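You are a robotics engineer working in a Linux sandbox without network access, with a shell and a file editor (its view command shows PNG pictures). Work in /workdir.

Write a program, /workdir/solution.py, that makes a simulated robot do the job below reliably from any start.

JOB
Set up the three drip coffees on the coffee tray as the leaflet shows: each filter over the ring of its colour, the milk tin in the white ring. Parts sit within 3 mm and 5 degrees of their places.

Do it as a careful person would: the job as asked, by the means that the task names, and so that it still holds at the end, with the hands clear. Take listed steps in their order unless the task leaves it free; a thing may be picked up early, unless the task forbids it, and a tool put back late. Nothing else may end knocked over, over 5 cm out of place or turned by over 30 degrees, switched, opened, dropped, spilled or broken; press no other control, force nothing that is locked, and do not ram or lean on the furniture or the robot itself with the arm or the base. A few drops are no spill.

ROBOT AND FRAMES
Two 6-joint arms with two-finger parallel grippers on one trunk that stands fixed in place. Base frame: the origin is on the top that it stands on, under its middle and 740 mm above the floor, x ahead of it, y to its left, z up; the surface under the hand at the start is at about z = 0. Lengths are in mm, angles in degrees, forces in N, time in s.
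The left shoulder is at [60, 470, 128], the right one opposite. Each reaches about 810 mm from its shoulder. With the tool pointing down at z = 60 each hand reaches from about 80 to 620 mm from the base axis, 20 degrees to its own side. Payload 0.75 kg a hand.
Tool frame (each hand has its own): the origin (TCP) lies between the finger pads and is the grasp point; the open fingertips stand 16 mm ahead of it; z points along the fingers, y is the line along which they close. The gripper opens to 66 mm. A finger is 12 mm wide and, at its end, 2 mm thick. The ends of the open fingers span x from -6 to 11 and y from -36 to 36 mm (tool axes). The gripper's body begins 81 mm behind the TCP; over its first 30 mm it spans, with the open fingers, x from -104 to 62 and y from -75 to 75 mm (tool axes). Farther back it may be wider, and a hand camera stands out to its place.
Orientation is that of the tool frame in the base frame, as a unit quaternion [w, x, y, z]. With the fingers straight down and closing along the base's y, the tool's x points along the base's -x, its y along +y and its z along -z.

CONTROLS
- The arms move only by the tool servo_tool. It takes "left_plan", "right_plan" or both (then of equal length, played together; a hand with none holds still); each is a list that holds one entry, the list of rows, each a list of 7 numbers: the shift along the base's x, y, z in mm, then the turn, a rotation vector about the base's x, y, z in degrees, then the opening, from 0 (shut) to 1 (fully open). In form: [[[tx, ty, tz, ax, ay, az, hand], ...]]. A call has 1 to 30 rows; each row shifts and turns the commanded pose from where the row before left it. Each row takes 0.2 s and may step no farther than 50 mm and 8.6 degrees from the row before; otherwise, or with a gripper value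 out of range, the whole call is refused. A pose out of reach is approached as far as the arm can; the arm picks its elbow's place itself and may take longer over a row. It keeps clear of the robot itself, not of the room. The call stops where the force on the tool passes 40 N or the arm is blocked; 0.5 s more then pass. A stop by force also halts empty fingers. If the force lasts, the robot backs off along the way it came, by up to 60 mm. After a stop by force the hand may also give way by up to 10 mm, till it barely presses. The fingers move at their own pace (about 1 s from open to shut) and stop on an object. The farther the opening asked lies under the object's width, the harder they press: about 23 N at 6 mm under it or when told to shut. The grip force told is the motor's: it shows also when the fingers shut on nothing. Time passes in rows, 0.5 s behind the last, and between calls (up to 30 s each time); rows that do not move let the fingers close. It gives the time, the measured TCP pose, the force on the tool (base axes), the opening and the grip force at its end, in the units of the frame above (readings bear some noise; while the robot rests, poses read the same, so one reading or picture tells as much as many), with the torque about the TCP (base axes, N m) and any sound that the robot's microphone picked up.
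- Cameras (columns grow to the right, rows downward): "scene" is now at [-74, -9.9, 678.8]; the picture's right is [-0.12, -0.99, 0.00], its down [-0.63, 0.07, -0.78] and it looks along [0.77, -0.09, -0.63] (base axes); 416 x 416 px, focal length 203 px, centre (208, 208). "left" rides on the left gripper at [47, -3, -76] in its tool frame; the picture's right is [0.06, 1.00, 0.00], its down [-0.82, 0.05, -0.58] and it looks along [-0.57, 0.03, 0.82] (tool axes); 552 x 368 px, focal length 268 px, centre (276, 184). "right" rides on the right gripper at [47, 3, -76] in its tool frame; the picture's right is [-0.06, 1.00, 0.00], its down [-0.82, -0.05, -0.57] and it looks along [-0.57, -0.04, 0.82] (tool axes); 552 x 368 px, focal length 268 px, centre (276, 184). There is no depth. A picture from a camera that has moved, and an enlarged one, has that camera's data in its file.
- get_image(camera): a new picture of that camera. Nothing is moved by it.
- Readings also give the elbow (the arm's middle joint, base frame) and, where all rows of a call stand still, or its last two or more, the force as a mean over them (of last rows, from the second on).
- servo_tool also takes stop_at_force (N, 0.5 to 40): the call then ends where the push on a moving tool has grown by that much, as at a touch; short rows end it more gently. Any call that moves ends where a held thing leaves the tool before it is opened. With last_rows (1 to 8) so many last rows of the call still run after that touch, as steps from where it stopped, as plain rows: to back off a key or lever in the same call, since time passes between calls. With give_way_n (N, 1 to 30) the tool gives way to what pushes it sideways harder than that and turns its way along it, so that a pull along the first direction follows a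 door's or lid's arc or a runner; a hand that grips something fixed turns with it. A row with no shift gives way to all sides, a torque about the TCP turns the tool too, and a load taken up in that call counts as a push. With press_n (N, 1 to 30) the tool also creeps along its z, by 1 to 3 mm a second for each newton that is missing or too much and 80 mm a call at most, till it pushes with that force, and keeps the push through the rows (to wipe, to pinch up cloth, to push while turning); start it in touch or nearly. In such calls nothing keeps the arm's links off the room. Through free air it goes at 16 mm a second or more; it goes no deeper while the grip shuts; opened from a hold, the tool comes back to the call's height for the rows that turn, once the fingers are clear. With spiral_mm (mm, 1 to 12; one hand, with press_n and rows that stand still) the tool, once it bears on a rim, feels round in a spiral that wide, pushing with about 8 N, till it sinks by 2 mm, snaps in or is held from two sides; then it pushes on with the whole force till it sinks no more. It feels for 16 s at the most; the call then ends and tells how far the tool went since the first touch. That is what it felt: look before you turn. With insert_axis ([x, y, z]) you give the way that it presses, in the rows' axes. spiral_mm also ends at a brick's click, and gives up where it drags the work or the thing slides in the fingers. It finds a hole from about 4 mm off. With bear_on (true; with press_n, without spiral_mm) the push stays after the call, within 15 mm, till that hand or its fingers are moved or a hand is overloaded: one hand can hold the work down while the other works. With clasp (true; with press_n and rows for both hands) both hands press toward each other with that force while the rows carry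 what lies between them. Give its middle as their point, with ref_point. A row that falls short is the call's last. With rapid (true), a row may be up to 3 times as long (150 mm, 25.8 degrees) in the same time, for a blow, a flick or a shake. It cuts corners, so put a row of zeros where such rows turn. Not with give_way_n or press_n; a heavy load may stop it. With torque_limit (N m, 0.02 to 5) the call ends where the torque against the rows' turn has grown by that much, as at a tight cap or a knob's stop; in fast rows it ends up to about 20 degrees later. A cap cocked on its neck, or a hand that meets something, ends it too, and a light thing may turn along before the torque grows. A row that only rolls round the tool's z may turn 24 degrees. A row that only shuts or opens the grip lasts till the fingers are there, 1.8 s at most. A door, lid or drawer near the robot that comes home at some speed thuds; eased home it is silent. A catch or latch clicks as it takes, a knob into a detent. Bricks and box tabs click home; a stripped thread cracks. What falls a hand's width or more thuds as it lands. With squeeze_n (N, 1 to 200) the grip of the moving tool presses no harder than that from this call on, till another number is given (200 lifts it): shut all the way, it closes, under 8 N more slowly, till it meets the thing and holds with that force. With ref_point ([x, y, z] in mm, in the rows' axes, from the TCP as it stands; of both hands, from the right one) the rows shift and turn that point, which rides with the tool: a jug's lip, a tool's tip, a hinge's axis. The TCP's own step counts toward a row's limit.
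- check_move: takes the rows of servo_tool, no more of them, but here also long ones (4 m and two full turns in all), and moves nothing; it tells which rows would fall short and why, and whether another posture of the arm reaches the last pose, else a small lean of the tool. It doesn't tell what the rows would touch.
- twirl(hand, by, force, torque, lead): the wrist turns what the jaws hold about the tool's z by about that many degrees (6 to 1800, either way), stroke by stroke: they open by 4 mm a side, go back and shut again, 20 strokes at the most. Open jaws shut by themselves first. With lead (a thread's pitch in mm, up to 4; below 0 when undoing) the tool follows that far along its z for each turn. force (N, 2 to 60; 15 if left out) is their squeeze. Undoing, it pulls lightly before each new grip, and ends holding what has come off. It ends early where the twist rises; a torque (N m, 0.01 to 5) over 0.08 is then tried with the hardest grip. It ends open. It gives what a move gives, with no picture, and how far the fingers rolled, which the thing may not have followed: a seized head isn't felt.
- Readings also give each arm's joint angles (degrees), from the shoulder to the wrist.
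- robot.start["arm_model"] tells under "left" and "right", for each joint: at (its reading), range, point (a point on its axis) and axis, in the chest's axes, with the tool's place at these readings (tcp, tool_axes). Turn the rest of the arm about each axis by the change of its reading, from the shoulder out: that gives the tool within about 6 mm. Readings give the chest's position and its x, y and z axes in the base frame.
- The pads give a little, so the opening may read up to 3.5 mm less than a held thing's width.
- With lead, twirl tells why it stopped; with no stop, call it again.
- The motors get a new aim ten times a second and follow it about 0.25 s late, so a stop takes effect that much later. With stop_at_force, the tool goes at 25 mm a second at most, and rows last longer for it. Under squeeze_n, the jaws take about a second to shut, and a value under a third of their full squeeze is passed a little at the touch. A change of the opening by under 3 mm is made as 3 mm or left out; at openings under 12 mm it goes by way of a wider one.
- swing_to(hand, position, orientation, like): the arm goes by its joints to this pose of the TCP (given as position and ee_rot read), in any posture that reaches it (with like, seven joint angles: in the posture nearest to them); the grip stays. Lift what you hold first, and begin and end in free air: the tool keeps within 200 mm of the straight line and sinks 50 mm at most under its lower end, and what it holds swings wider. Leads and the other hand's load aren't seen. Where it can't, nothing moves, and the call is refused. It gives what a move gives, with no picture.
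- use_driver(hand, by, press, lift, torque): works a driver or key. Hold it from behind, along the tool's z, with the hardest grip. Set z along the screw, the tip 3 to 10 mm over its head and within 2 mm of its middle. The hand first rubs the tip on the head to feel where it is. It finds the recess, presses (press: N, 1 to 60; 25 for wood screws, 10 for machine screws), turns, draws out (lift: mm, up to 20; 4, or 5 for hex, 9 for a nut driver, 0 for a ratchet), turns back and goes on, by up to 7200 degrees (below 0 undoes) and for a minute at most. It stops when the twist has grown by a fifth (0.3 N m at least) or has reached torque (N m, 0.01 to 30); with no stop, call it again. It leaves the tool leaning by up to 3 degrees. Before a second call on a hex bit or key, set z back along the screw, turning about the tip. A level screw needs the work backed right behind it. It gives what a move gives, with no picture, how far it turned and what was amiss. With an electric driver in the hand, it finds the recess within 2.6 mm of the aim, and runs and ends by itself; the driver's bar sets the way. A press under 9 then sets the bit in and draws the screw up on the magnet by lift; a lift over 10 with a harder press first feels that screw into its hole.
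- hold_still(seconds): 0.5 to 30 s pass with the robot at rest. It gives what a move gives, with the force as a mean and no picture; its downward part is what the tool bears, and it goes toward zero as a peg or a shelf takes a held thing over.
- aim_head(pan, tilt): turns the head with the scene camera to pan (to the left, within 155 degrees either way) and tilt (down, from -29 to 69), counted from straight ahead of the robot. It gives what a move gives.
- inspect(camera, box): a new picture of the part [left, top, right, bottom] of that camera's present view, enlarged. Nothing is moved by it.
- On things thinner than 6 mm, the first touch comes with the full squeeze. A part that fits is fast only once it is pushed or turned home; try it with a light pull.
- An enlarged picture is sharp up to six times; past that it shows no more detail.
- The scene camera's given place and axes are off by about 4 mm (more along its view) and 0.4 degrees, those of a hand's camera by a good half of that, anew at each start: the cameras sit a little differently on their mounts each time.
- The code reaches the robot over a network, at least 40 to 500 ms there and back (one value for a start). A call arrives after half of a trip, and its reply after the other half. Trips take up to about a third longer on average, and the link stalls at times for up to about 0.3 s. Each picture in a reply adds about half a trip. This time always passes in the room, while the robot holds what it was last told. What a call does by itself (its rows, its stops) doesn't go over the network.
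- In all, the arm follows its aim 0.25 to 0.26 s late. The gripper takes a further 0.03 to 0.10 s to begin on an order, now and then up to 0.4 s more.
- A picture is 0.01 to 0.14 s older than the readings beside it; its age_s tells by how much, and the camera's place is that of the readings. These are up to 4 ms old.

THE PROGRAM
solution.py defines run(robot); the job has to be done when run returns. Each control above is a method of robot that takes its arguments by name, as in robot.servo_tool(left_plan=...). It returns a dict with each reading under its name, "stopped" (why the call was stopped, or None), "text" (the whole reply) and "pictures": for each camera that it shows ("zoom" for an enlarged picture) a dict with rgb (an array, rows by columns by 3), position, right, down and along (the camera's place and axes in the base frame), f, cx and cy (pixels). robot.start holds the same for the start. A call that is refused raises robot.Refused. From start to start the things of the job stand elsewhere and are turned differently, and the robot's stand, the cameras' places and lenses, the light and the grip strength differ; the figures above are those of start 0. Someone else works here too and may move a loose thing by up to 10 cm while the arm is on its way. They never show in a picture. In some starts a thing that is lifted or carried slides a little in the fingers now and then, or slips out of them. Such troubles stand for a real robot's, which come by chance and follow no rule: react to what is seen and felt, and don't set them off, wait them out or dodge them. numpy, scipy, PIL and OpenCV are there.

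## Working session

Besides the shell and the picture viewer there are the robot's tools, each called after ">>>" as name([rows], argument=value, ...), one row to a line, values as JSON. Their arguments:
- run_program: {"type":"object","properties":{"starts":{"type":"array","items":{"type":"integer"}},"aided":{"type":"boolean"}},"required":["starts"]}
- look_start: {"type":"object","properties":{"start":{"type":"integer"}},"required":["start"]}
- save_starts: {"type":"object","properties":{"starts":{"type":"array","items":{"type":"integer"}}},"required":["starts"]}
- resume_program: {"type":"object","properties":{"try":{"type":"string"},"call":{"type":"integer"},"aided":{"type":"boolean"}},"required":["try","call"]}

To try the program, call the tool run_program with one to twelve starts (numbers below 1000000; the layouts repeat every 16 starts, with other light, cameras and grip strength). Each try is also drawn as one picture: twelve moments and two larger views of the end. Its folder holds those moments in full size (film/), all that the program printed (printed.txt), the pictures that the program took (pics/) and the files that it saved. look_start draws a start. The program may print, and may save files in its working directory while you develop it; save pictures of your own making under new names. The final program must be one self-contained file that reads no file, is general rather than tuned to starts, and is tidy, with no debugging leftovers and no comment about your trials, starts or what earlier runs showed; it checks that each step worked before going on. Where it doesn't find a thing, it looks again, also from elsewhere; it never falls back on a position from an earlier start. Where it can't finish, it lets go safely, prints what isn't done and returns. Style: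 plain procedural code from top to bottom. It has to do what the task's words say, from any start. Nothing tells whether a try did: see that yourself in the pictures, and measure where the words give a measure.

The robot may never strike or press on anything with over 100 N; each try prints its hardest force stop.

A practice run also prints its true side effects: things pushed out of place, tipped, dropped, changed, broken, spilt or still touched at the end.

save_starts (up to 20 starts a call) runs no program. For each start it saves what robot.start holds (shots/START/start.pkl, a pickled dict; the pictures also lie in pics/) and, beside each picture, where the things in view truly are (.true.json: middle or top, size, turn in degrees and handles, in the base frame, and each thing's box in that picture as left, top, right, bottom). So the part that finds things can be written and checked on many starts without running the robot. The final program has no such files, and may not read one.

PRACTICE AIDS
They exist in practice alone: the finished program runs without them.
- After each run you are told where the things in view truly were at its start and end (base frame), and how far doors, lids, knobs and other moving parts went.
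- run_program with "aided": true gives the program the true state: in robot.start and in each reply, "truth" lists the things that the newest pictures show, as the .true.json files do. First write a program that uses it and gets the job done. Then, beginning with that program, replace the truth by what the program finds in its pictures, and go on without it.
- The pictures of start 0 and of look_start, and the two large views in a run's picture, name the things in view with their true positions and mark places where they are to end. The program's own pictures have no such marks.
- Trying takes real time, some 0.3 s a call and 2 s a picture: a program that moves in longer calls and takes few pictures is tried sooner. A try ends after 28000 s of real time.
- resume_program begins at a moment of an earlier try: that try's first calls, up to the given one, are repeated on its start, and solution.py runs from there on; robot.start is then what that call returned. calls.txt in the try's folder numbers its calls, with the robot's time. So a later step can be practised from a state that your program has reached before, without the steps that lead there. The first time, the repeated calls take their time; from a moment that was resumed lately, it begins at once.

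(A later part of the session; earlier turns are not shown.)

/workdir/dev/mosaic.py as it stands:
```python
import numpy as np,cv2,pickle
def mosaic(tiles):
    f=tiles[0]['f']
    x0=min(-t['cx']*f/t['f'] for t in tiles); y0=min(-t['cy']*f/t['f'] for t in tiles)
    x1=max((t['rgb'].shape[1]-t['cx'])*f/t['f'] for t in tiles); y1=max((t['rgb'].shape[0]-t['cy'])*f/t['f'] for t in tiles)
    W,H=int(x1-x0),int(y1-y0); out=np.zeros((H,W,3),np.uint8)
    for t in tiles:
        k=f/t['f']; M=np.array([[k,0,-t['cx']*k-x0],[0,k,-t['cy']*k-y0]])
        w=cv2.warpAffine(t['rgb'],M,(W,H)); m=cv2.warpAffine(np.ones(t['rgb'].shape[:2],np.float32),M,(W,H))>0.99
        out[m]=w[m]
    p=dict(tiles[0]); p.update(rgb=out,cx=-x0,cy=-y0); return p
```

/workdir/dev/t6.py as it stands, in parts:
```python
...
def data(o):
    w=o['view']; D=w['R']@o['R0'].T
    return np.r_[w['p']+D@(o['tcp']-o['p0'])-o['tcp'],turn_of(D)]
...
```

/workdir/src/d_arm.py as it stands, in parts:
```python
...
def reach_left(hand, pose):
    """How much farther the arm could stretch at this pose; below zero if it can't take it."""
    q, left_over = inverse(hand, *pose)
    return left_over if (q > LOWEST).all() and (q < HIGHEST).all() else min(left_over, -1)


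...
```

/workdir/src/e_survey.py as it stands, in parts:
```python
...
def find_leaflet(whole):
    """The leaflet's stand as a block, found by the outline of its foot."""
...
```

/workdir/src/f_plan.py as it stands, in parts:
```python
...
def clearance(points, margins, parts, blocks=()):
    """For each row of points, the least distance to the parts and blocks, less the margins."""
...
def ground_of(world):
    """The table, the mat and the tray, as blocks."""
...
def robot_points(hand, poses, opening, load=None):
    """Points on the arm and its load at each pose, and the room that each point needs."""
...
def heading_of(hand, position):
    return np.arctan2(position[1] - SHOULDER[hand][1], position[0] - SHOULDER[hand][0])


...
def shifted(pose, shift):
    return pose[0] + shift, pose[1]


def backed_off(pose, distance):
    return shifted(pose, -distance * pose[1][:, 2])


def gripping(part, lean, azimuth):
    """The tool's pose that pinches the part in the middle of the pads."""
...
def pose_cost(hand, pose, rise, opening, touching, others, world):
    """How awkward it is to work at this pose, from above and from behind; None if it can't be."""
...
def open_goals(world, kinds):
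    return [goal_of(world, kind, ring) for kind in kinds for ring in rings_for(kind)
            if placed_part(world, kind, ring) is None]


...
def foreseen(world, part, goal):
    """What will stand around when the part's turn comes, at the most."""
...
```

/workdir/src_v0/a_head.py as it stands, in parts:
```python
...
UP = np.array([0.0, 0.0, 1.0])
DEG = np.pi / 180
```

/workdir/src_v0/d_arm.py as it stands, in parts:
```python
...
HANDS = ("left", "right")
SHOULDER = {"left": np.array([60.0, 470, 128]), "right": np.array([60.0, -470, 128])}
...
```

```bash
cd /workdir; cat src/e_survey.py; for f in dev/t17.py dev/lib.py dev/build.sh dev/data.py; do echo "## $f"; cat $f; done
```

```text
# ---------------------------------------------------------------- finding things

COLOURS = ("teal", "gold", "red")
HUES = {"red": 0, "gold": 45, "teal": 182}
PAINTED = {"plate": (34, 8), "chamber": (28.4, 52), "lid": (21, 12), "ring": (28.7, 12),
           "disc": (14, 3), "tin": (14, 52), "glass": (27, 45)}
COUNT = {"tin": 1, "glass": 3, "plate": 3, "chamber": 3, "disc": 3, "lid": 3}
FOOT = 24.0
MAT_FROM, MAT_TO, MAT_TOP = np.array([-139.5, -399]), np.array([178.5, 399]), 8.0
TRAY_HALF, TRAY_TOP, RING_OFFSET = 102.5, 22.0, 52.0
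WORK_AREA = np.array([[270.0, -600], [720, 430]])


def stitched(whole, tiles):
    """Enlarged pictures of one view as one picture, each as bright as the whole view."""
    f = tiles[0]["f"]
    corner = np.min([[-tile["cx"], -tile["cy"]] for tile in tiles], 0)
    size = np.max([tile["rgb"].shape[1::-1] - np.array([tile["cx"], tile["cy"]])
                   for tile in tiles], 0) - corner
    size = tuple(int(side) for side in size)
    total, weights = 0, 1e-6
    for tile in tiles:
        height, width = tile["rgb"].shape[:2]
        scale = f / whole["f"]
        left, top = np.rint([whole["cx"] - tile["cx"] / scale, whole["cy"] - tile["cy"] / scale])
        crop = whole["rgb"][int(top):int(top + height / scale), int(left):int(left + width / scale)]
        levels = np.linspace(5, 95, 5)
        toned = np.interp(tile["rgb"], np.r_[0, np.percentile(tile["rgb"], levels), 256],
                          np.r_[0, np.percentile(crop, levels), 256]).astype(np.float32)
        rows, columns = np.arange(height), np.arange(width)
        feather = np.outer(np.minimum(rows, rows[::-1]) + 0.1,
                           np.minimum(columns, columns[::-1]) + 0.1).astype(np.float32)
        shift = np.c_[np.eye(2), -np.array([tile["cx"], tile["cy"]]) - corner]
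        weight = cv2.warpAffine(feather, shift, size)[..., None]
        total = total + weight * cv2.warpAffine(toned, shift, size, borderMode=cv2.BORDER_REPLICATE)
        weights = weights + weight
    return dict(tiles[0], rgb=np.uint8(np.minimum(total / weights + 0.5, 255)),
                cx=-corner[0], cy=-corner[1])


def head_view(robot, world, corners):
    """An enlarged view from the head that holds all the given points."""
    head = world["head"]
    pixels = project(head, corners)
    low, high = pixels.min(0), pixels.max(0)
    counts = np.ceil((high - low) / 66).astype(int)
    last = np.array(head["rgb"].shape[1::-1]) - 70
    tiles = []
    for cell in np.ndindex(*counts):
        first = (low + high) / 2 + 66 * (np.array(cell) - (counts - 1) / 2) - 35
        left, top = (int(v) for v in np.clip(first, 0, last))
        reply = robot.inspect(camera="scene", box=[left, top, left + 70, top + 70])
        tiles.append(reply["pictures"]["zoom"])
    picture = tiles[0] if len(tiles) == 1 else stitched(world["whole"], tiles)
    return dict(view_of(picture), p=head["p"], R=head["R"])


def box_corners(low, high):
    return np.array(list(itertools.product(*zip(low, high))), float)


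def tints_of(view, part, parts):
    """How strongly the part's painted face shows each of the colours."""
    r, z = PAINTED[part["kind"]]
    a = np.linspace(0, 2 * np.pi, 40, endpoint=False)
    points = np.c_[r * np.cos(a), r * np.sin(a), np.full(40, z)] @ part["R"].T + part["p"]
    points = points[inside(view, project(view, points), 1)]
    points = points[~hidden_by_blocks(points, view["p"], view["blocks"])]
    points = points[~hidden_by_parts(points, view["p"], [part] + parts)]
    if len(points) < 3:
        return dict.fromkeys(HUES, 0)
    column, row = np.rint(project(view, points)).astype(int).T
    hue, saturation, _ = cv2.cvtColor(view["tones"][row, column][None], cv2.COLOR_RGB2HSV)[0].T
    apart = {colour: (hue - middle + 180) % 360 - 180 for colour, middle in HUES.items()}
    return {colour: np.percentile(saturation * np.exp(-(apart[colour] / 30) ** 2), 60)
            for colour in HUES}


def paint_of(view, part, parts):
    """The part's colour, or None if it is grey or clear."""
    tints = tints_of(view, part, parts)
    colour = max(tints, key=tints.get)
    return colour if tints[colour] > 0.3 else None


def beyond_mat(mat, places):
    """For each place (x, y), the way to it from the nearest point of the mat."""
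    local = (places - mat["p"][:2]) @ mat["R"][:2, :2]
    return (local - np.clip(local, MAT_FROM, MAT_TO)) @ mat["R"][:2, :2].T


def depth_in_mat(mat, place):
    """How far inside the mat's edge a place lies; less than zero outside."""
    local = (place[:2] - mat["p"][:2]) @ mat["R"][:2, :2]
    return min((local - MAT_FROM).min(), (MAT_TO - local).min())


def resting(mat, places):
    """How an upright part rests at each place: on the mat, off it, or tipped over its edge."""
    beyond = beyond_mat(mat, places)
    gap = np.linalg.norm(beyond, axis=1)
    tilt = np.where((gap > 0) & (gap < FOOT), np.arcsin(MAT_TOP / (FOOT + gap)), 0)
    height = np.where(gap > 0, FOOT * np.sin(tilt), MAT_TOP)
    hinge = unit(np.c_[-beyond[:, 1], beyond[:, 0], np.zeros(len(gap))])
    return np.c_[places, height], turn(hinge * tilt[:, None])


def scan(view, kind, area, poses_at, parts, step=2.0):
    """How well a part's outline fits at each place of a grid over the area."""
    xs, ys = np.arange(area[0][0], area[1][0], step), np.arange(area[0][1], area[1][1], step)
    grid = np.stack(np.meshgrid(xs, ys, indexing="ij"), -1)
    scores = np.zeros(grid.shape[:2], np.float32)
    span = int(70 / step)
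    for i, j in itertools.product(range(0, len(xs), span), range(0, len(ys), span)):
        block = grid[i:i + span, j:j + span]
        positions, rotations = poses_at(block.reshape(-1, 2))
        sample = new_part(kind, None, positions.mean(0), rotations[len(rotations) // 2])
        points, tangents = outline(sample, view["p"], 4.0)
        seen = ~hidden_by_parts(points, view["p"], [sample] + parts)
        if seen.sum() < 10:
            continue
        _, normals = pixels_and_normals(view, points[seen], tangents[seen])
        local = (points[seen] - sample["p"]) @ sample["R"]
        pixels = project(view, local @ rotations.transpose(0, 2, 1) + positions[:, None])
        scores[i:i + span, j:j + span] = edge_score(view, pixels, normals, 1.5).reshape(
            block.shape[:2])
    return grid, scores


def peaks(grid, scores, count):
    """The places of the best local maxima."""
    top = np.argwhere((scores == cv2.dilate(scores, np.ones((11, 11)))) & (scores > 0))
    top = top[np.argsort(-scores[tuple(top.T)])[:count]]
    return grid[tuple(top.T)]


def rests_level(world, part):
    depth = depth_in_mat(world["mat"], part["p"])
    return part["R"][2, 2] > np.cos(4 * DEG) and (depth > 4 or depth < -FOOT - 3)


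def freedom(world, part):
    """The unknown for a part at rest: it keeps its height and stays level where it must."""
    if rests_level(world, part):
        return loose([part], [5, 5, 0.2], [0.1, 0.1, 3], part["p"])
    return loose([part], [5, 5, 1.5], [4, 4, 3], part["p"])


def tilts_and_shifts(shift, shifts, degrees, tilts):
    steps = np.diag([shift, shift, 0, degrees * DEG, degrees * DEG, 0])
    return twist_grid((steps[0], shifts), (steps[1], shifts), (steps[3], tilts), (steps[4], tilts))


def settle(view, world, part, parts):
    """Fits a part that was roughly found, and returns the share of its outline that fits."""
    if not rests_level(world, part):
        points, tangents = visible_outline(view, part, parts)
        if len(points) > 10:
            pivot = points.mean(0)
            twist, _ = best_twist(view, points, tangents, tilts_and_shifts(1.5, 2, 3, 4), pivot)
            shift_body(part, twist, pivot)
    share, count = fit([(view, part)], [freedom(world, part)], parts, (4, 3, 2, 1.5))[0]
    return share * min(1, count / 40)


def turn_handles(view, part, parts):
    """Turns a chamber about its axis till its black handles lie where the picture shows them."""
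    part["handles"] = False
    angles = np.arange(0, 180, 2) * DEG
    knob = np.array([[side * out, across, HANDLE_HEIGHT + up] for side in (1, -1)
                     for out in (31, 35, 39) for across, up in ((0, 5), (4, 2), (-4, 2), (0, -2))])
    points = np.vstack([knob @ (part["R"] @ about_z(angle)).T + part["p"] for angle in angles])
    pixels = project(view, points)
    seen = (inside(view, pixels, 1) & ~hidden_by_parts(points, view["p"], [part] + parts)
            & ~hidden_by_blocks(points, view["p"], view["blocks"]))
    if seen.mean() < 0.3:
        return
    column, row = np.rint(pixels[seen]).astype(int).T
    tones = view["tones"][row, column]
    light = np.percentile(tones.max(1), 70)
    black = np.exp(-(np.ptp(tones, axis=1) / (0.12 * light)) ** 2 - (tones.max(1) / (0.6 * light)) ** 2)
    votes = np.zeros(len(points))
    votes[seen] = black - 0.15
    votes = votes.reshape(len(angles), -1).sum(1)
    votes = sum(np.roll(votes, shift) for shift in range(-3, 4))
    part["R"], part["handles"] = part["R"] @ about_z(angles[votes.argmax()]), True


def middle_of(part):
    return part["p"] + part["R"][:, 2] * HEIGHT[part["kind"]] / 2


def claims_same_place(view, part, other):
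    """Whether two finds overlap in the room, or show as one thing in the picture."""
    if np.linalg.norm((middle_of(part) - middle_of(other))[:2]) < 40:
        return True
    tops = [each["p"] + each["R"][:, 2] * SHAPES[each["kind"]]["rims"][0][1] for each in (part, other)]
    rays = unit(np.array(tops) - view["p"])
    return np.linalg.norm(rays[0] - rays[1]) * np.linalg.norm(tops[0] - view["p"]) < 14


def find_parts(view, world, wanted, area, known):
    """Finds upright parts, given as (kind, colour), that are not among the known ones."""
    wanted, found, candidates = list(wanted), [], []
    for kind in {kind for kind, _ in wanted}:
        grid, scores = scan(view, kind, area, lambda places: resting(world["mat"], places), known)
        guesses = [new_part(kind, None, position, rotation)
                   for position, rotation in zip(*resting(world["mat"], peaks(grid, scores, 40)))]
        candidates += [part for part in guesses
                       if not any(claims_same_place(view, part, other) for other in known)][:14]
    stale = candidates
    while wanted and candidates:
        for part in stale:
            part["share"] = settle(view, world, part, known + found)
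            part["colour"] = paint_of(view, part, known + found)
            if part["kind"] == "glass" and part["colour"] == "teal":
                part["colour"], part["share"] = None, 0.8 * part["share"]
        fitting = [part for part in candidates if (part["kind"], part["colour"]) in wanted]
        best = max(fitting, key=lambda part: part["share"], default=None)
        if best is None or best["share"] < 0.42:
            break
        found.append(best)
        wanted.remove((best["kind"], best["colour"]))
        candidates = [part for part in candidates if not claims_same_place(view, part, best)
                      and any(part["kind"] == kind for kind, _ in wanted)]
        stale = [part for part in candidates if np.linalg.norm(part["p"] - best["p"]) < 130]
    for part in found:
        if part["kind"] == "chamber":
            turn_handles(view, part, [other for other in known + found if other is not part])
    return found


def level_at(height):
    return lambda places: (np.c_[places, np.full(len(places), height)],
                           np.tile(np.eye(3), (len(places), 1, 1)))


def find_rings(view, parts):
    """The tray's four rings by colour, and the tray's middle and axes; None if unclear."""
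    grid, scores = scan(view, "ring", [[330, -330], [660, 280]], level_at(TRAY_TOP), parts)
    corners = box_corners([-RING_OFFSET] * 2, [RING_OFFSET] * 2)
    best = (-np.inf,)
    for yaw in np.arange(-45, 45, 1.5) * DEG:
        offsets = corners @ about_z(yaw)[:2, :2].T
        total = sum(cv2.warpAffine(scores, np.c_[np.eye(2), -offset[::-1] / 2], scores.shape[::-1])
                    for offset in offsets)
        best = max(best, (total.max(), yaw, total.argmax()))
    tray = new_part("tray", None, [*grid.reshape(-1, 2)[best[2]], TRAY_TOP], about_z(best[1]))
    rings = [new_part("ring", None, tray["p"] + tray["R"][:, :2] @ corner) for corner in corners]
    body = loose(rings + [tray], [5, 5, 0.1], [0.05, 0.05, 3], tray["p"])
    support = fit([(view, ring) for ring in rings], [body], parts, (5, 4, 3, 2))
    if np.mean([share for share, _ in support]) < 0.35:
        return None
    tints = [tints_of(view, ring, parts) for ring in rings]
    colours = max(itertools.permutations(COLOURS + ("white",)),
                  key=lambda order: sum(tint.get(colour, 0) for tint, colour in zip(tints, order)))
    for ring, colour in zip(rings, colours):
        ring["colour"] = colour
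    return dict(zip(colours, rings)), tray


def find_mat(view, tray):
    """The mat, which lies under the tray."""
    mat = new_part("mat", None, [*tray["p"][:2], MAT_TOP], tray["R"])
    corners = np.c_[box_corners(MAT_FROM, MAT_TO), np.zeros(4)]
    mat["lines"] = corners[[[0, 1], [1, 3], [3, 2], [2, 0]]]
    steps = np.diag([1, 1, 0, 0, 0, 0.25 * DEG])
    twists = twist_grid((steps[0], 8), (steps[1], 8), (steps[5], 8))
    twist, _ = best_twist(view, *visible_outline(view, mat, []), twists, mat["p"], 1.5)
    shift_body(mat, twist, mat["p"])
    return mat


def find_leaflet(whole):
    """The leaflet's stand as a block, found by the outline of its foot."""
    foot = new_part("stand", None, [200, -30, 0])
    corners = np.c_[box_corners([-95, -210], [95, 210]), np.zeros(4)]
    foot["lines"] = corners[[[0, 1], [1, 3], [3, 2], [2, 0]]]
    steps = np.diag([3, 3, 0, 0, 0, 1.5 * DEG])
    twists = twist_grid((steps[0], 12), (steps[1], 55), (steps[5], 8))
    twist, _ = best_twist(whole, *visible_outline(whole, foot, []), twists, foot["p"])
    shift_body(foot, twist, foot["p"])
    wedge = slab((0, -100, 105, -215, 215), (272, -75, -40, -215, 215))
    return placed_planes(planes_of(wedge), foot["p"], foot["R"])


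def refine_head(view, world, with_mat):
    """Corrects the head camera's height and tilt, by the things that lie level."""
    fixed = list(world["rings"].values()) + [world["mat"]] * with_mat
    unknowns = [loose([view], [0.1, 0.1, 6], [0.5, 0.5, 0.01], world["tray"]["p"]),
                loose(list(world["rings"].values()) + [world["tray"]], [5, 5, 0.05],
                      [0.02, 0.02, 2], world["tray"]["p"]),
                loose([world["mat"]], [5, 5, 0.05], [0.02, 0.02, 2], world["mat"]["p"])]
    unknowns += [freedom(world, part) for part in world["parts"]]
    fit([(view, part) for part in fixed + world["parts"]], unknowns, world["parts"],
        (5, 4, 3, 2, 2, 1.5, 1.5))
    world["head"].update(p=view["p"], R=view["R"])


def all_wanted():
    return [(kind, colour) for kind, count in COUNT.items()
            for colour in (COLOURS if kind in ("plate", "chamber", "lid") else [None] * count)]


## dev/t17.py
exec(open('dev/lib.py').read()); exec(open('dev/data.py').read())
import time
def do(s):
    W=pickle.load(open(f'/tmp/world{s}.pkl','rb')); W['leaflet']=find_leaflet(W['head']); W['ground']=ground_of(W); t0=time.time(); out=[]
    for k in range(30):
        if not open_goals(W,COUNT): break
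        m=next_move(W)
        if m is None: out.append('STUCK '+str([(p['kind'],p['colour'],p['p'].round()) for p in W['parts'] if not p.get('ring')][:3])); break
        p,g=m['part'],m['goal']; h=m['hand']
        txt='%s%s>%s %s%.0f/%.0f/%.0f c%.0f'%(p['kind'][:2],(p['colour'] or ' ')[0].upper().strip(),(g.get('ring') or '(%d,%d)'%tuple(g['p'][:2]))[:None if not g.get('ring') else 1],h[0].upper(),m['lean']/DEG,(m['take']-heading_of(h,p['p']))/DEG,(m['put']-heading_of(h,g['p']))/DEG,m['cost'])
        if not g.get('ring'): txt='**(%d,%d)'%tuple(p['p'][:2])+txt
        if not g.get('ring') or m['cost']>9: out.append(txt)
        p.update(p=g['p'].copy(),R=about_z(yaw_of(g['R'])),ring=g.get('ring'),seat=g.get('seat'))
        if not g.get('ring'): p['p'][2]=8
    print(s,'t%.0f'%(time.time()-t0),k,' | '.join(out),flush=True)
for s in eval(sys.argv[1]): do(s)
## dev/lib.py
import glob,pickle,sys,json
sys.path.insert(0,'/workdir/dev')
for _f in sorted(glob.glob('/workdir/src/[a-y]_*.py')): exec(compile(open(_f).read(),_f,'exec'))
np.set_printoptions(precision=2,suppress=True,linewidth=200)
def truth_parts(things):
    out=[]
    for t in things:
        n=t['name']; c=np.array(t['centre'])
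        if 'tray' in n:
            for col,dx,dy in (('white',1,1),('teal',1,-1),('gold',-1,1),('red',-1,-1)):
                out.append(new_part('ring',col,[c[0]+52*dx,c[1]+52*dy,22]))
            continue
        kind=[k for k in ('glass','tin','plate','chamber','disc','lid') if k in n.split()]
        if not kind: continue
        kind=kind[0]; col=n.split()[0] if kind in('plate','chamber','lid') else None
        p=new_part(kind,col,c-[0,0,HEIGHT[kind]/2],about_z(t['yaw']*DEG)); p['tilt']=t['tilt']; p['handles']=True
        out.append(p)
    return out
def draw(view,parts,scale=2,only=None,col=(255,0,255)):
    im=cv2.resize(view['rgb'][:,:,::-1],None,fx=scale,fy=scale,interpolation=cv2.INTER_CUBIC)
    for part in (only or parts):
        P,T=visible_outline(view,part,parts)
        for u in project(view,P):
            x,y=np.rint((u+.5)*scale-.5).astype(int); im[y:y+1+(scale>1),x:x+1+(scale>1)]=col
    return im
def mat(q): return Rotation.from_quat([q[1],q[2],q[3],q[0]]).as_matrix()
def shade(view,im,D=300):
    h,w=view['rgb'].shape[:2]; uu,vv=np.meshgrid(np.arange(w),np.arange(h))
    d=np.c_[(uu.ravel()-view['centre'][0])/view['f'],(vv.ravel()-view['centre'][1])/view['f'],np.ones(h*w)]@view['R'].T
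    m=hidden_by_blocks(view['p']+D*d,view['p'],view['blocks']).reshape(h,w).astype(np.uint8)
    m=cv2.resize(m,im.shape[1::-1],interpolation=cv2.INTER_NEAREST)
    cv2.drawContours(im,cv2.findContours(m,cv2.RETR_LIST,cv2.CHAIN_APPROX_NONE)[0],-1,(0,255,0),1); return im
## dev/build.sh
#!/bin/bash
# dev/build.sh [extra files]: solution.py = src parts + extras
cd /workdir
cat src/[a-y]_*.py "$@" > solution.py
python3 -m py_compile solution.py && echo built $(wc -l < solution.py) lines
## dev/data.py
# loaders for the survey logs
from mosaic import mosaic
def log_of(s):
    d='007' if s in (0,1,2,4,7,8,10,13) else '008'
    return pickle.load(open(f'/workdir/runs/{d}_start{s}/log.pkl','rb'))
def things_of(L):
    known={}
    for t,r in L[:12]:
        tr=r.get('truth',[]) if isinstance(r,dict) else []
        for th in (tr if not isinstance(tr,dict) else tr['things']): known[(th['name'],tuple(th['centre']))]=th
    return list(known.values())
```

```bash
cd /workdir; for f in dev/e_lag.py dev/t16.py dev/t6.py dev/t14.py dev/t3.py; do echo "## $f"; cat $f; done; ls /tmp/world*.pkl; ls runs
```

```text
## dev/e_lag.py
import pickle
def quat(R):
    x,y,z,w=Rotation.from_matrix(R).as_quat(); return [float(w),float(x),float(y),float(z)]
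def mat(q): return Rotation.from_quat([q[1],q[2],q[3],q[0]]).as_matrix()
LOG=[]
def log(tag,r):
    LOG.append((tag,r)); return r
def tau(h,q):
    p,R,ax,pt=forward(h,q)
    elbow,wrist=pt[2],pt[3]; ms=[((SHOULDER[h]+elbow)/2,0.8),((elbow+wrist)/2,0.75),(wrist+R[:,2]*70,0.8)]
    return np.array([sum(m*np.cross(c-pt[j],-UP)@ax[j] for c,m in ms[f:])*9.81e-3 for j,f in enumerate((0,0,1,2,2,2))])
def run(robot):
    robot.servo_tool(left_plan=[[[0,0,20,0,0,0,1]]*2],right_plan=[[[0,0,20,0,0,0,1]]*2])
    home={'left':[300,430,300],'right':[300,-470,300]}
    for h in HANDS: robot.swing_to(hand=h,position=home[h],orientation=quat(pointing(0,0)))
    robot.aim_head(pan=-6,tilt=50)
    p=log('scene',robot.get_image(camera='scene'))['pictures']['scene']
    uv=project(view_of(p),[[x,y,z] for x in (280,720) for y in (-590,410) for z in (0,90)])
    lo,hi=uv.min(0),uv.max(0)
    nx,ny=np.ceil((hi-lo)/68).astype(int)
    for j in range(ny):
        for i in range(nx):
            c=(lo+hi)/2+68*(np.array([i,j])-(np.array([nx,ny])-1)/2)
            log('tile',robot.inspect(camera='scene',box=[int(c[0])-35,int(c[1])-35,int(c[0])+35,int(c[1])+35]))
    rng=np.random.default_rng(int(p['f']*10))
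    half=np.array([.3,.66,.55,.12,.2,.3])*DEG
    for h,sg in (('right',1),('left',-1)):
        cmd=[np.array(home[h],float),pointing(0,0)]
        def send(qs):
            rows=[]
            for q in qs:
                P,R=forward(h,q)[:2]; rows.append([*map(float,P-cmd[0]),*map(float,turn_of(R@cmd[1].T)/DEG),1]); cmd[:]=P,R
            r=robot.servo_tool(**{h+'_plan':[rows]}); return r,inverse(h,np.array(r[h+'_position']),mat(r[h+'_ee_rot']))[0]
        qc=inverse(h,*cmd)[0]
        for P,az,lean in (((400,-350,200),20,0),((470,-80,200),44,25))[h=='left':]:
            P=np.array(P)*[1,sg,1.]; R=pointing(sg*az*DEG,lean*DEG); q1=inverse(h,P,R)[0]
            r,q=send(np.linspace(qc,q1,16)[1:]); log('pic '+h,robot.get_image(camera=h))
            for k in range(16):
                P=P+(rng.normal(size=3)*[.7,2,2][k%3] if k%8<6 else [0,0,25 if k%8==6 else -25])
                qt=inverse(h,P,R)[0]; s=np.sign(qt-q); mid=tau(h,qt)*[0,-.13,-.25,0,0,0]*DEG
                n=int(np.clip(np.linalg.norm(forward(h,q)[0]-P)/2.5,2,12))
                qs=[q+mid+.7*half*s]+list(np.linspace(q,qt,n+1)[1:]+mid+half*s)
                q0=q; r,q=send(qs); qc=qs[-1]
                log('step '+h,dict(q0=q0,qt=qt,qc=qc,q=q,r=r,P=P,n=n))
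            log('pic '+h,robot.get_image(camera=h))
        send(np.linspace(qc,inverse(h,np.array(home[h],float),pointing(0,0))[0],20)[1:])
    pickle.dump(LOG,open('log.pkl','wb'))
## dev/t16.py
exec(open('dev/t15.py').read().split("for h in HANDS:\n    G=")[0])
for w in V:
    w['p']=np.array([47,3. if w['s'][1]=='right' else -3,-75.5]); w['p0']=w['p'].copy(); w['R0']=w['R'].copy()
# lines with the plane that each end may move in
pad=(0,1,0); back=(1,0,.35)
Lns=np.array([[(5,-33,16),(-4,-33,16)],[(-5,-33,13),(-14,-33,-35)],[(7,-35,14),(17,-42,-15)],
              [(5,33,16),(-4,33,16)],[(-5,33,13),(-14,33,-35)],[(7,35,14),(15,42,-10)]],float)
planes=[pad,pad,back]*2
f=new_part('fingers',None,[0,0,0]); f['lines']=Lns
for it in range(8):
    sup=[]
    for w in V:
        if it<4:
            w['p'],w['R']=w['p0'].copy(),w['R0'].copy()
            P,T=visible_outline(w,f,[]); tw,sc=best_twist(w,P,T,twist_grid(*[(np.r_[w['R'][:,k]*st,0,0,0],n) for k,st,n in ((0,.6,12),(1,.6,12),(2,1.5,6))]),np.zeros(3),2.5 if it<2 else 1.2)
            shift_body(w,-tw,np.zeros(3))
        u=loose([w],3,.3,[0,0,10]); sup.append(fit([(w,f)],[u],[],(6,4,3,2) if it<3 else (3,2,1.5))[0][0])
    for k,(a,b) in enumerate(f['lines']):
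        t=np.linspace(.05,.95,14); P=a+np.outer(t,b-a); T=np.tile(unit(b-a),(14,1)); d=unit(np.cross(planes[k],b-a)); M=[]
        for w in V:
            px,n=pixels_and_normals(w,P,T); m,st=nearest_edges(w,px,n,8 if it<2 else 3); g=np.sum((project(w,P+d)-px)*n,1); M.append(m/g)
        c=np.polyfit(t,np.median(M,0),1); f['lines'][k]=[a+d*c[1],b+d*(c[0]+c[1])]
    D=np.array([(w['R0']@w['R'].T@(np.array([0,0,12])-w['p'])+w['p0'])-[0,0,12] for w in V])
    print(it,'sup %.2f min %.2f'%(np.mean(sup),min(sup)),'apparent tip shift',D.mean(0),D.std(0))
    m=D.mean(0)*[1,0,1]; f['lines']+=m
    for w in V: w['p']=w['p']+m
print(f['lines'].round(1).tolist()); print(D[::2].mean(0),D[1::2].mean(0)); print(np.std([turn_of(w['R']@w['R0'].T) for w in V],0)/DEG)
ims=[draw(w,[f],2)[160:560,200:920] for w in V[:6]]
cv2.imwrite('viz/a.png',np.vstack([np.hstack(ims[2*i:2*i+2]) for i in range(3)]))
## dev/t6.py
exec(open('dev/lib.py').read())
O=[o for o in pickle.load(open('/tmp/loc.pkl','rb')) if o['sup']>0.6 and o['n']>300]
def basis(h,q,model):
    p,R,ax,pt=forward(h,q); cols=[];sig=[]
    J=np.c_[np.cross(ax,p-pt),ax].T
    for j in range(6): cols.append(J[:,j]*DEG); sig.append([1,1,1,2,2,3][j])
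    for j in range(3): cols.append(np.r_[R[:,j],0,0,0]); sig.append(3)
    for j in range(2): cols.append(np.r_[0,0,0,R[:,j]*DEG]); sig.append(model.get('mrot',.3))
    if model.get('sag'):
        # gravity torque per joint ~ lever of masses
        elbow,wrist=pt[2],pt[3]; ms=[((SHOULDER[h]+elbow)/2,0.8),((elbow+wrist)/2,0.75),(wrist+R[:,2]*70,0.8)]
        for j,first in ((1,0),(2,1),(3,2),(4,2)):
            t=sum(m*np.cross(c-pt[j],-UP)@ax[j] for c,m in ms[first:])*9.81e-3
            cols.append(J[:,j]*DEG*t); sig.append([0,.3,.5,2,2][j])
    if model.get('gain'):
        for j in range(6): cols.append(J[:,j]*DEG*(q[j]-[0,.4,1.2,0,1.3,0][j])); sig.append(model['gain'])
    if model.get('base'):
        for j in range(3): cols.append(np.r_[np.eye(3)[j],0,0,0]); sig.append(3)
        for j in range(2): e=np.eye(3)[j]; cols.append(np.r_[np.cross(e,p-SHOULDER[h]),e]*DEG); sig.append(.5)
    if model.get('len'):
        for d in (unit(pt[2]-pt[1]),unit(pt[3]-pt[2])): cols.append(np.r_[d,0,0,0]); sig.append(1.5)
    return np.array(cols).T,np.array(sig,float)
def data(o):
    w=o['view']; D=w['R']@o['R0'].T
    return np.r_[w['p']+D@(o['tcp']-o['p0'])-o['tcp'],turn_of(D)]
if __name__=='__main__':
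  for model in ({},{'mrot':3},{'sag':1},{'gain':1},{'sag':1,'base':1},{'sag':1,'mrot':3},{'sag':1,'base':1,'len':1,'gain':1,'mrot':3}):
    res=[];X=[]
    for s in (0,1,2,4,7,8,10,13):
      for h in HANDS:
        G=[o for o in O if o['start']==s and o['hand']==h]
        if len(G)<6: continue
        B=[basis(h,inverse(h,o['tcp'],o['Rt'])[0],model) for o in G]; sig=B[0][1]
        N=[np.linalg.inv(o['spread']+np.diag([.4**2]*3+[(.1*DEG)**2]*3)) for o in G]
        def solve(idx):
            H=np.diag(1/sig**2)+sum(B[i][0].T@N[i]@B[i][0] for i in idx); return np.linalg.solve(H,sum(B[i][0].T@N[i]@data(G[i]) for i in idx))
        for k in range(len(G)):
            x=solve([i for i in range(len(G)) if i!=k]); res.append(data(G[k])-B[k][0]@x)
        X.append(solve(range(len(G))))
    res=np.array(res)*[1,1,1,1/DEG,1/DEG,1/DEG]; print(model,len(res),'LOO med abs',np.median(abs(res),0),'rms',np.sqrt((res**2).mean(0)))
    if model=={'sag':1,'mrot':3}: print(np.array(X))
  for o in O:
    if o['start'] in (4,) : d=data(o); print(o['hand'],np.degrees(inverse(o['hand'],o['tcp'],o['Rt'])[0]).round(),d[:3],d[3:]/DEG,'tool',d[:3]@o['Rt'],d[3:]@o['Rt']/DEG)
## dev/t14.py
exec(open('dev/lib.py').read()); exec(open('dev/data.py').read())
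import time
def do(s):
    L=log_of(s); truth=truth_parts(things_of(L)); t0=time.time()
    whole=L[0][1]['pictures']['scene']; tiles=[r['pictures']['zoom'] for t,r in L if t=='tile']
    world={'head':view_of(whole),'whole':whole}; view=view_of(stitched(whole,tiles)); p0,R0=view['p'].copy(),view['R'].copy()
    world['rings'],world['tray']=find_rings(view,[]); world['mat']=find_mat(view,world['tray']); world['parts']=[]
    refine_head(view,world,False); world['mat']=find_mat(view,world['tray'])
    world['parts']=find_parts(view,world,all_wanted(),WORK_AREA,list(world['rings'].values()))
    refine_head(view,world,False); world['mat']=find_mat(view,world['tray']); refine_head(view,world,True); t1=time.time()
    A=[];B=[];M=[]
    for p in world['parts']+list(world['rings'].values()):
        c=[t for t in truth if t['kind']==p['kind'] and t['colour']==p['colour']]
        if not c: continue
        t=min(c,key=lambda t:np.linalg.norm(middle_of(t)-middle_of(p))); M.append((p,t))
    A=np.array([middle_of(p) for p,t in M]);B=np.array([middle_of(t) for p,t in M])
    ok=np.linalg.norm(A-B,axis=1)<15; X=np.c_[np.tile([1,0],ok.sum()),np.tile([0,1],ok.sum()),np.c_[-A[ok,1],A[ok,0]].ravel()]
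    k=np.linalg.lstsq(X,(B-A)[ok,:2].ravel(),rcond=None)[0]; E=B-A-np.c_[k[0]-k[2]*A[:,1],k[1]+k[2]*A[:,0],0*A[:,0]]
    print(s,'n',len(world['parts']),'t %.0f'%(t1-t0),'minshare %.2f'%min(p['share'] for p in world['parts']),'cam',view['p']-p0,turn_of(view['R']@R0.T)/DEG,'med',np.median(abs(E),0))
    for (p,t),e in zip(M,E):
        tilt=np.degrees(np.arccos(min(1,p['R'][2,2]))); dy=(np.degrees(np.arctan2(p['R'][1,0],p['R'][0,0])-np.arctan2(t['R'][1,0],t['R'][0,0]))+90)%180-90
        if np.linalg.norm(e[:2])>1.8 or abs(e[2])>2 or abs(tilt-t.get('tilt',0))>3 or (p['kind']=='chamber' and abs(dy)>3): print('   ',p['kind'],p['colour'],p['p'],'e',e,'tilt %.0f/%d'%(tilt,t.get('tilt',0)),'dyaw %.0f'%dy,'%.2f'%p.get('share',0))
    cv2.imwrite(f'viz/d{s}.png',draw(view,world['parts']+list(world['rings'].values())+[world['mat']],1))
    pickle.dump({k:v for k,v in world.items()},open(f'/tmp/world{s}.pkl','wb'))
for s in (eval(sys.argv[1]) if len(sys.argv)>1 else range(16)): do(s)
## dev/t3.py
exec(open('dev/lib.py').read())
from mosaic import mosaic
import time
def localise(w,tcp,use,parts):
    PT=[visible_outline(w,p,parts) for p in use]; P=np.vstack([a for a,b in PT]);T=np.vstack([b for a,b in PT])
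    if len(P)<30: return {'spread':np.eye(6)*100},0,0
    ax=w['R'].T*DEG
    tw,s=best_twist(w,P,T,twist_grid((np.r_[0,0,0,ax[0]*.5],14),(np.r_[0,0,0,ax[1]*.5],14),(np.r_[0,0,0,ax[2]*1],5),(np.r_[w['R'][:,2]*6,0,0,0],2)),w['p'],1.5)
    shift_body(w,-tw,w['p'])
    g=[(np.r_[w['R'][:,0]*2,0,0,0],3),(np.r_[w['R'][:,1]*2,0,0,0],3)]
    u=loose([w],8,3,tcp); sup=fit([(w,p) for p in use],[u],parts,(10,8,6,4,3,3,2,1.5,1.5))
    return u,np.average([a for a,b in sup],weights=[b+1e-6 for a,b in sup]),sum(b for a,b in sup)
if __name__=='__main__':
  out=[]
  for s in (0,1,2,4,7,8,10,13):
    L=pickle.load(open(f'runs/007_start{s}/log.pkl','rb'))
    known={}
    for t,r in L[:12]:
        for th in r.get('truth',[]) if not isinstance(r.get('truth'),dict) else r['truth']['things']: known[(th['name'],tuple(th['centre']))]=th
    for i,(t,r) in enumerate(L):
        if t.startswith('pose'):
            h=t.split()[1]; pic=L[i+1][1]['pictures'][h]; w=view_of(pic); tcp=np.array(r[h+'_position']); Rt=mat(r[h+'_ee_rot'])
            parts=truth_parts(list(known.values())); use=[p for p in parts if not p.get('tilt') and not(s==8 and p['kind']=='glass')]
            for p in parts:
                if p['kind']!='ring' and not p.get('tilt'): p['p'][2]=8 if p['p'][2]>4 else 0
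            w['blocks']=gripper_blocks(tcp,Rt,66,2,False); p0,R0=w['p'].copy(),w['R'].copy()
            u,sup,n=localise(w,tcp,use,parts)
            out.append(dict(start=s,hand=h,tcp=tcp,Rt=Rt,p0=p0,R0=R0,view=w,parts=parts,use=use,sup=sup,spread=u['spread'],n=n))
            D=w['R']@R0.T
            if 0: print(s,h,tcp,'d',w['p']+D@(tcp-p0)-tcp,'rot',turn_of(D)/DEG,'sup %.2f'%sup,n,np.sqrt(np.diag(u['spread']))[:3])
            for k in list(w):
                if isinstance(k,tuple): del w[k]
            w['tones']=w['tones'].astype(np.float16)
  pickle.dump(out,open('/tmp/loc.pkl','wb'))
  print(np.round([o['sup'] for o in out],2))
/tmp/world0.pkl
/tmp/world1.pkl
/tmp/world10.pkl
/tmp/world11.pkl
/tmp/world12.pkl
/tmp/world13.pkl
/tmp/world14.pkl
/tmp/world15.pkl
/tmp/world2.pkl
/tmp/world3.pkl
/tmp/world4.pkl
/tmp/world5.pkl
/tmp/world6.pkl
/tmp/world7.pkl
/tmp/world8.pkl
/tmp/world9.pkl
002_start1
003_start0
004_start0
004_start1
005_start0
006_start0
007_start0
007_start1
007_start10
007_start13
007_start2
007_start4
007_start7
007_start8
008_start11
008_start12
008_start14
008_start15
008_start3
008_start5
008_start6
008_start9
```

View /workdir/start0/pics/000_scene.png

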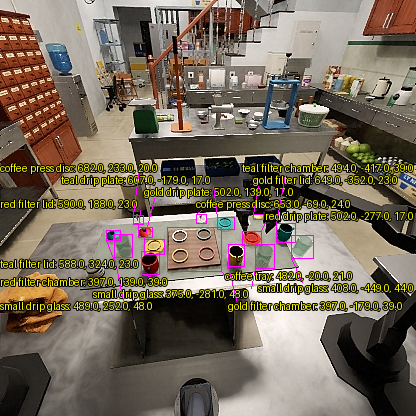

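```bash
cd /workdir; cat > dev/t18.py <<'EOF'
exec(open('dev/lib.py').read()); exec(open('dev/data.py').read())
import time,collections
def why(hand,pose,rise,opening,touching,others,world):
    poses = [pose, shifted(pose, rise * UP), backed_off(pose, BACK_OFF / 2), backed_off(pose, BACK_OFF)]
    rs=[reach_left(hand, poses[k]) for k in (0, 1, 3)]
    if min(rs) < SPARE_REACH: return 'reach%d'%np.argmin(rs)
    points, margins = robot_points(hand, poses, opening)
    for t in touching:
        if clearance(points[:1], margins, [t])[0] < 0: return 'touch-'+t['kind']+'%.1f'%clearance(points[:1], margins, [t])[0]
    if clearance(points[:1], margins, [], world["ground"])[0] < 0: return 'ground'
    if clearance(points, margins, [], [world["leaflet"]]).min()<2: return 'leaflet'
    for t in others:
        c=clearance(points, margins, [t]).min()
        if c<2: return 'other-%s%s'%(t['kind'],(t.get('ring') or ''))
    return 'OK%.0f'%pose_cost(hand,pose,rise,opening,touching,others,world)
s=int(sys.argv[1])
W=pickle.load(open(f'/tmp/world{s}.pkl','rb')); W['leaflet']=find_leaflet(W['head']); W['ground']=ground_of(W)
for kind in ('tin','glass','plate','chamber','disc','lid'):
  for goal in open_goals(W,[kind]):
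    part=[p for p in W['parts'] if p['kind']==kind][0]
    oth=[o for o in foreseen(W,part,goal) if o is not goal['seat']]
    for hand in HANDS:
        out=[]
        for lean in LEANS[::2]:
            put=heading_of(hand,goal['p'])
            out.append('%d:'%round(lean/DEG)+why(hand,gripping(goal,lean,put),HOVER+SEATS[kind][2],GRIPS[kind][4],[goal,goal['seat']],oth,W))
        print(kind,goal['ring'],hand[0],' '.join(out))
EOF
OMP_NUM_THREADS=1 python3 dev/t18.py 0
```

```text
tin white l 0:reach2 14:reach1 24:OK9 32:other-glassgold 40:other-glassgold 48:other-glassgold 56:reach0 64:reach0
tin white r 0:reach2 14:reach1 24:reach1 32:reach1 40:other-glassteal 48:other-glassteal 56:reach0 64:reach0
glass teal l 0:reach2 14:reach1 24:reach1 32:reach1 40:reach1 48:OK5 56:other-glassgold 64:reach0
glass teal r 0:reach2 14:reach1 24:OK0 32:OK0 40:OK0 48:OK5 56:reach0 64:reach0
glass gold l 0:reach2 14:OK0 24:OK0 32:OK0 40:OK0 48:reach0 56:reach0 64:reach0
glass gold r 0:reach2 14:reach1 24:OK0 32:OK0 40:OK0 48:OK5 56:reach0 64:reach0
glass red l 0:reach2 14:reach1 24:reach1 32:leaflet 40:OK4 48:OK5 56:reach0 64:reach0
glass red r 0:reach2 14:OK0 24:OK0 32:OK0 40:OK0 48:reach0 56:reach0 64:reach0
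plate teal l 0:reach2 14:reach1 24:reach1 32:reach1 40:reach1 48:OK1 56:OK8 64:reach0
plate teal r 0:reach2 14:reach2 24:OK0 32:OK0 40:OK0 48:OK0 56:reach0 64:reach0
plate gold l 0:reach2 14:OK0 24:OK0 32:OK0 40:OK0 48:OK0 56:reach0 64:reach0
plate gold r 0:reach2 14:reach2 24:OK0 32:OK0 40:OK0 48:OK0 56:reach0 64:reach0
plate red l 0:reach2 14:reach1 24:reach1 32:leaflet 40:OK0 48:OK0 56:reach0 64:reach0
plate red r 0:reach2 14:OK0 24:OK0 32:OK0 40:OK0 48:reach0 56:reach0 64:reach0
chamber teal l 0:reach2 14:reach2 24:reach1 32:reach1 40:reach1 48:OK10 56:other-chambergold 64:reach0
chamber teal r 0:reach2 14:reach2 24:OK5 32:OK0 40:OK0 48:OK5 56:other-chamberred 64:reach0
chamber gold l 0:reach2 14:OK0 24:OK0 32:OK0 40:OK0 48:OK0 56:reach0 64:reach0
chamber gold r 0:reach2 14:reach2 24:reach1 32:OK0 40:OK0 48:OK5 56:other-chamberred 64:reach0
chamber red l 0:reach2 14:reach2 24:reach1 32:leaflet 40:OK0 48:OK5 56:other-chambergold 64:reach0
chamber red r 0:reach2 14:OK0 24:OK0 32:OK0 40:OK0 48:OK0 56:reach0 64:reach0
disc teal l 0:reach1 14:reach1 24:reach1 32:reach1 40:reach1 48:reach1 56:touch-chamber-1.5 64:reach0
disc teal r 0:reach1 14:reach1 24:reach1 32:touch-chamber-1.0 40:touch-chamber-1.0 48:touch-chamber-1.5 56:reach0 64:reach0
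disc gold l 0:reach1 14:OK3 24:touch-chamber-1.0 32:touch-chamber-1.0 40:touch-chamber-1.0 48:touch-chamber-1.5 56:reach0 64:reach0
disc gold r 0:reach1 14:reach1 24:reach1 32:touch-chamber-1.0 40:touch-chamber-1.0 48:touch-chamber-1.5 56:touch-chamber-1.5 64:reach0
disc red l 0:reach1 14:reach1 24:reach1 32:reach1 40:touch-chamber-1.0 48:touch-chamber-1.5 56:touch-chamber-1.5 64:reach0
disc red r 0:reach1 14:OK0 24:touch-chamber-1.0 32:touch-chamber-1.0 40:touch-chamber-1.0 48:touch-chamber-1.5 56:reach0 64:reach0
lid teal l 0:reach2 14:reach2 24:reach1 32:reach1 40:reach1 48:reach1 56:OK0 64:reach2
lid teal r 0:reach2 14:reach2 24:reach1 32:OK0 40:OK0 48:OK0 56:OK0 64:reach0
lid gold l 0:reach2 14:OK5 24:OK0 32:OK0 40:OK0 48:OK0 56:reach0 64:reach0
lid gold r 0:reach2 14:reach2 24:reach1 32:OK0 40:OK0 48:OK0 56:OK0 64:reach0
lid red l 0:reach2 14:reach2 24:reach1 32:reach1 40:OK0 48:OK0 56:OK0 64:reach0
lid red r 0:reach2 14:OK0 24:OK0 32:OK0 40:OK0 48:OK0 56:reach0 64:reach0
```

```bash
cd /workdir; cat > dev/t19.py <<'EOF'
exec(open('dev/t18.py').read().split("s=int(sys")[0])
s=int(sys.argv[1])
W=pickle.load(open(f'/tmp/world{s}.pkl','rb')); W['leaflet']=find_leaflet(W['head']); W['ground']=ground_of(W)
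for part in W['parts']:
    kind=part['kind']; goal=open_goals(W,[kind])[0]
    oth=foreseen(W,part,goal)
    hand=min(HANDS,key=lambda h:np.linalg.norm(part['p']-SHOULDER[h]))
    out=[]
    for lean in LEANS[::2]:
        res=[why(hand,gripping(part,lean,heading_of(hand,part['p'])+sw),LIFT,GRIPS[kind][3],[part],oth,W) for sw in SWERVES]
        n=sum(r.startswith('OK') for r in res)
        out.append('%d:'%round(lean/DEG)+res[8]+'(%d)'%n)
    print(kind,part['colour'],part['p'].round(),hand[0],' '.join(out))
EOF
OMP_NUM_THREADS=1 python3 dev/t19.py 0; OMP_NUM_THREADS=1 python3 dev/t19.py 8 | grep chamber
```

```text
disc None [ 610. -269.    8.] r 0:reach2(0) 14:OK0(13) 24:OK0(13) 32:OK0(13) 40:OK0(13) 48:reach0(10) 56:reach0(10) 64:reach0(7)
chamber gold [ 399. -171.    8.] r 0:other-chamberred(5) 14:OK2(8) 24:OK0(8) 32:OK0(9) 40:reach0(8) 48:reach0(2) 56:reach0(1) 64:reach0(1)
chamber red [398. 147.   8.] l 0:other-chambergold(4) 14:OK3(9) 24:OK0(8) 32:OK0(9) 40:reach0(8) 48:reach0(2) 56:reach0(1) 64:reach0(1)
chamber teal [ 496. -409.    8.] r 0:touch-chamber-1.0(13) 14:touch-chamber-1.0(13) 24:touch-chamber-1.0(13) 32:touch-chamber-1.0(12) 40:reach0(12) 48:reach0(12) 56:reach0(10) 64:reach0(10)
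tin None [397. 343.   8.] l 0:OK0(17) 14:OK0(17) 24:OK0(17) 32:OK0(17) 40:reach0(14) 48:reach0(12) 56:reach0(10) 64:reach0(7)
disc None [680. 242.   4.] l 0:reach2(0) 14:reach2(0) 24:reach1(0) 32:reach1(0) 40:OK0(5) 48:OK0(7) 56:OK0(9) 64:reach0(5)
plate red [ 504. -269.    8.] r 0:OK0(17) 14:OK0(17) 24:OK0(17) 32:OK0(14) 40:reach0(8) 48:reach0(4) 56:reach0(0) 64:reach0(0)
lid red [592. 197.   8.] l 0:reach2(0) 14:OK0(11) 24:OK0(13) 32:OK0(13) 40:OK0(13) 48:reach0(8) 56:reach0(10) 64:reach0(0)
plate teal [ 609. -171.    8.] r 0:reach2(0) 14:OK2(5) 24:OK0(9) 32:OK0(11) 40:OK0(11) 48:reach0(8) 56:reach0(3) 64:reach0(0)
plate gold [503. 147.   8.] l 0:OK6(12) 14:OK5(12) 24:other-chamber(6) 32:other-chamber(6) 40:reach0(5) 48:reach0(4) 56:reach0(4) 64:reach0(0)
lid teal [589. 333.   8.] l 0:OK0(17) 14:OK0(17) 24:OK0(17) 32:OK0(17) 40:reach0(14) 48:reach0(12) 56:reach0(12) 64:reach0(5)
lid gold [ 652. -344.    8.] r 0:reach2(0) 14:OK0(9) 24:OK0(11) 32:OK0(13) 40:OK0(13) 48:reach0(12) 56:reach0(11) 64:reach0(3)
glass None [ 411. -435.    4.] r 0:OK0(17) 14:OK0(17) 24:OK0(17) 32:OK0(17) 40:OK0(16) 48:OK0(16) 56:reach0(15) 64:reach0(13)
disc None [655. -61.   8.] r 0:reach2(0) 14:reach1(0) 24:reach1(0) 32:reach1(0) 40:reach1(0) 48:other-glassteal(0) 56:reach0(0) 64:reach0(0)
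glass None [ 377. -273.    8.] r 0:OK0(17) 14:OK0(17) 24:OK0(17) 32:OK0(17) 40:reach0(16) 48:reach0(13) 56:reach0(10) 64:reach0(6)
glass None [490. 260.   8.] l 0:OK0(17) 14:OK0(17) 24:OK0(17) 32:OK0(17) 40:OK0(17) 48:reach0(14) 56:reach0(14) 64:reach0(10)
chamber gold [ 387. -181.    8.] r 0:other-chamberred(5) 14:OK2(8) 24:OK0(8) 32:OK0(9) 40:reach0(8) 48:reach0(4) 56:reach0(2) 64:reach0(1)
chamber red [386. 137.   8.] l 0:other-chambergold(2) 14:OK3(8) 24:OK0(10) 32:OK0(10) 40:reach0(9) 48:reach0(2) 56:reach0(2) 64:reach0(1)
chamber teal [ 484. -452.    0.] r 0:touch-chamber-1.0(13) 14:touch-chamber-1.0(13) 24:touch-chamber-1.0(13) 32:touch-chamber-1.0(13) 40:reach0(13) 48:reach0(12) 56:reach0(11) 64:reach0(10)
plate gold [491. 137.   8.] l 0:OK6(12) 14:OK5(12) 24:other-chamber(6) 32:other-chamber(7) 40:reach0(6) 48:reach0(2) 56:reach0(1) 64:reach0(0)
```

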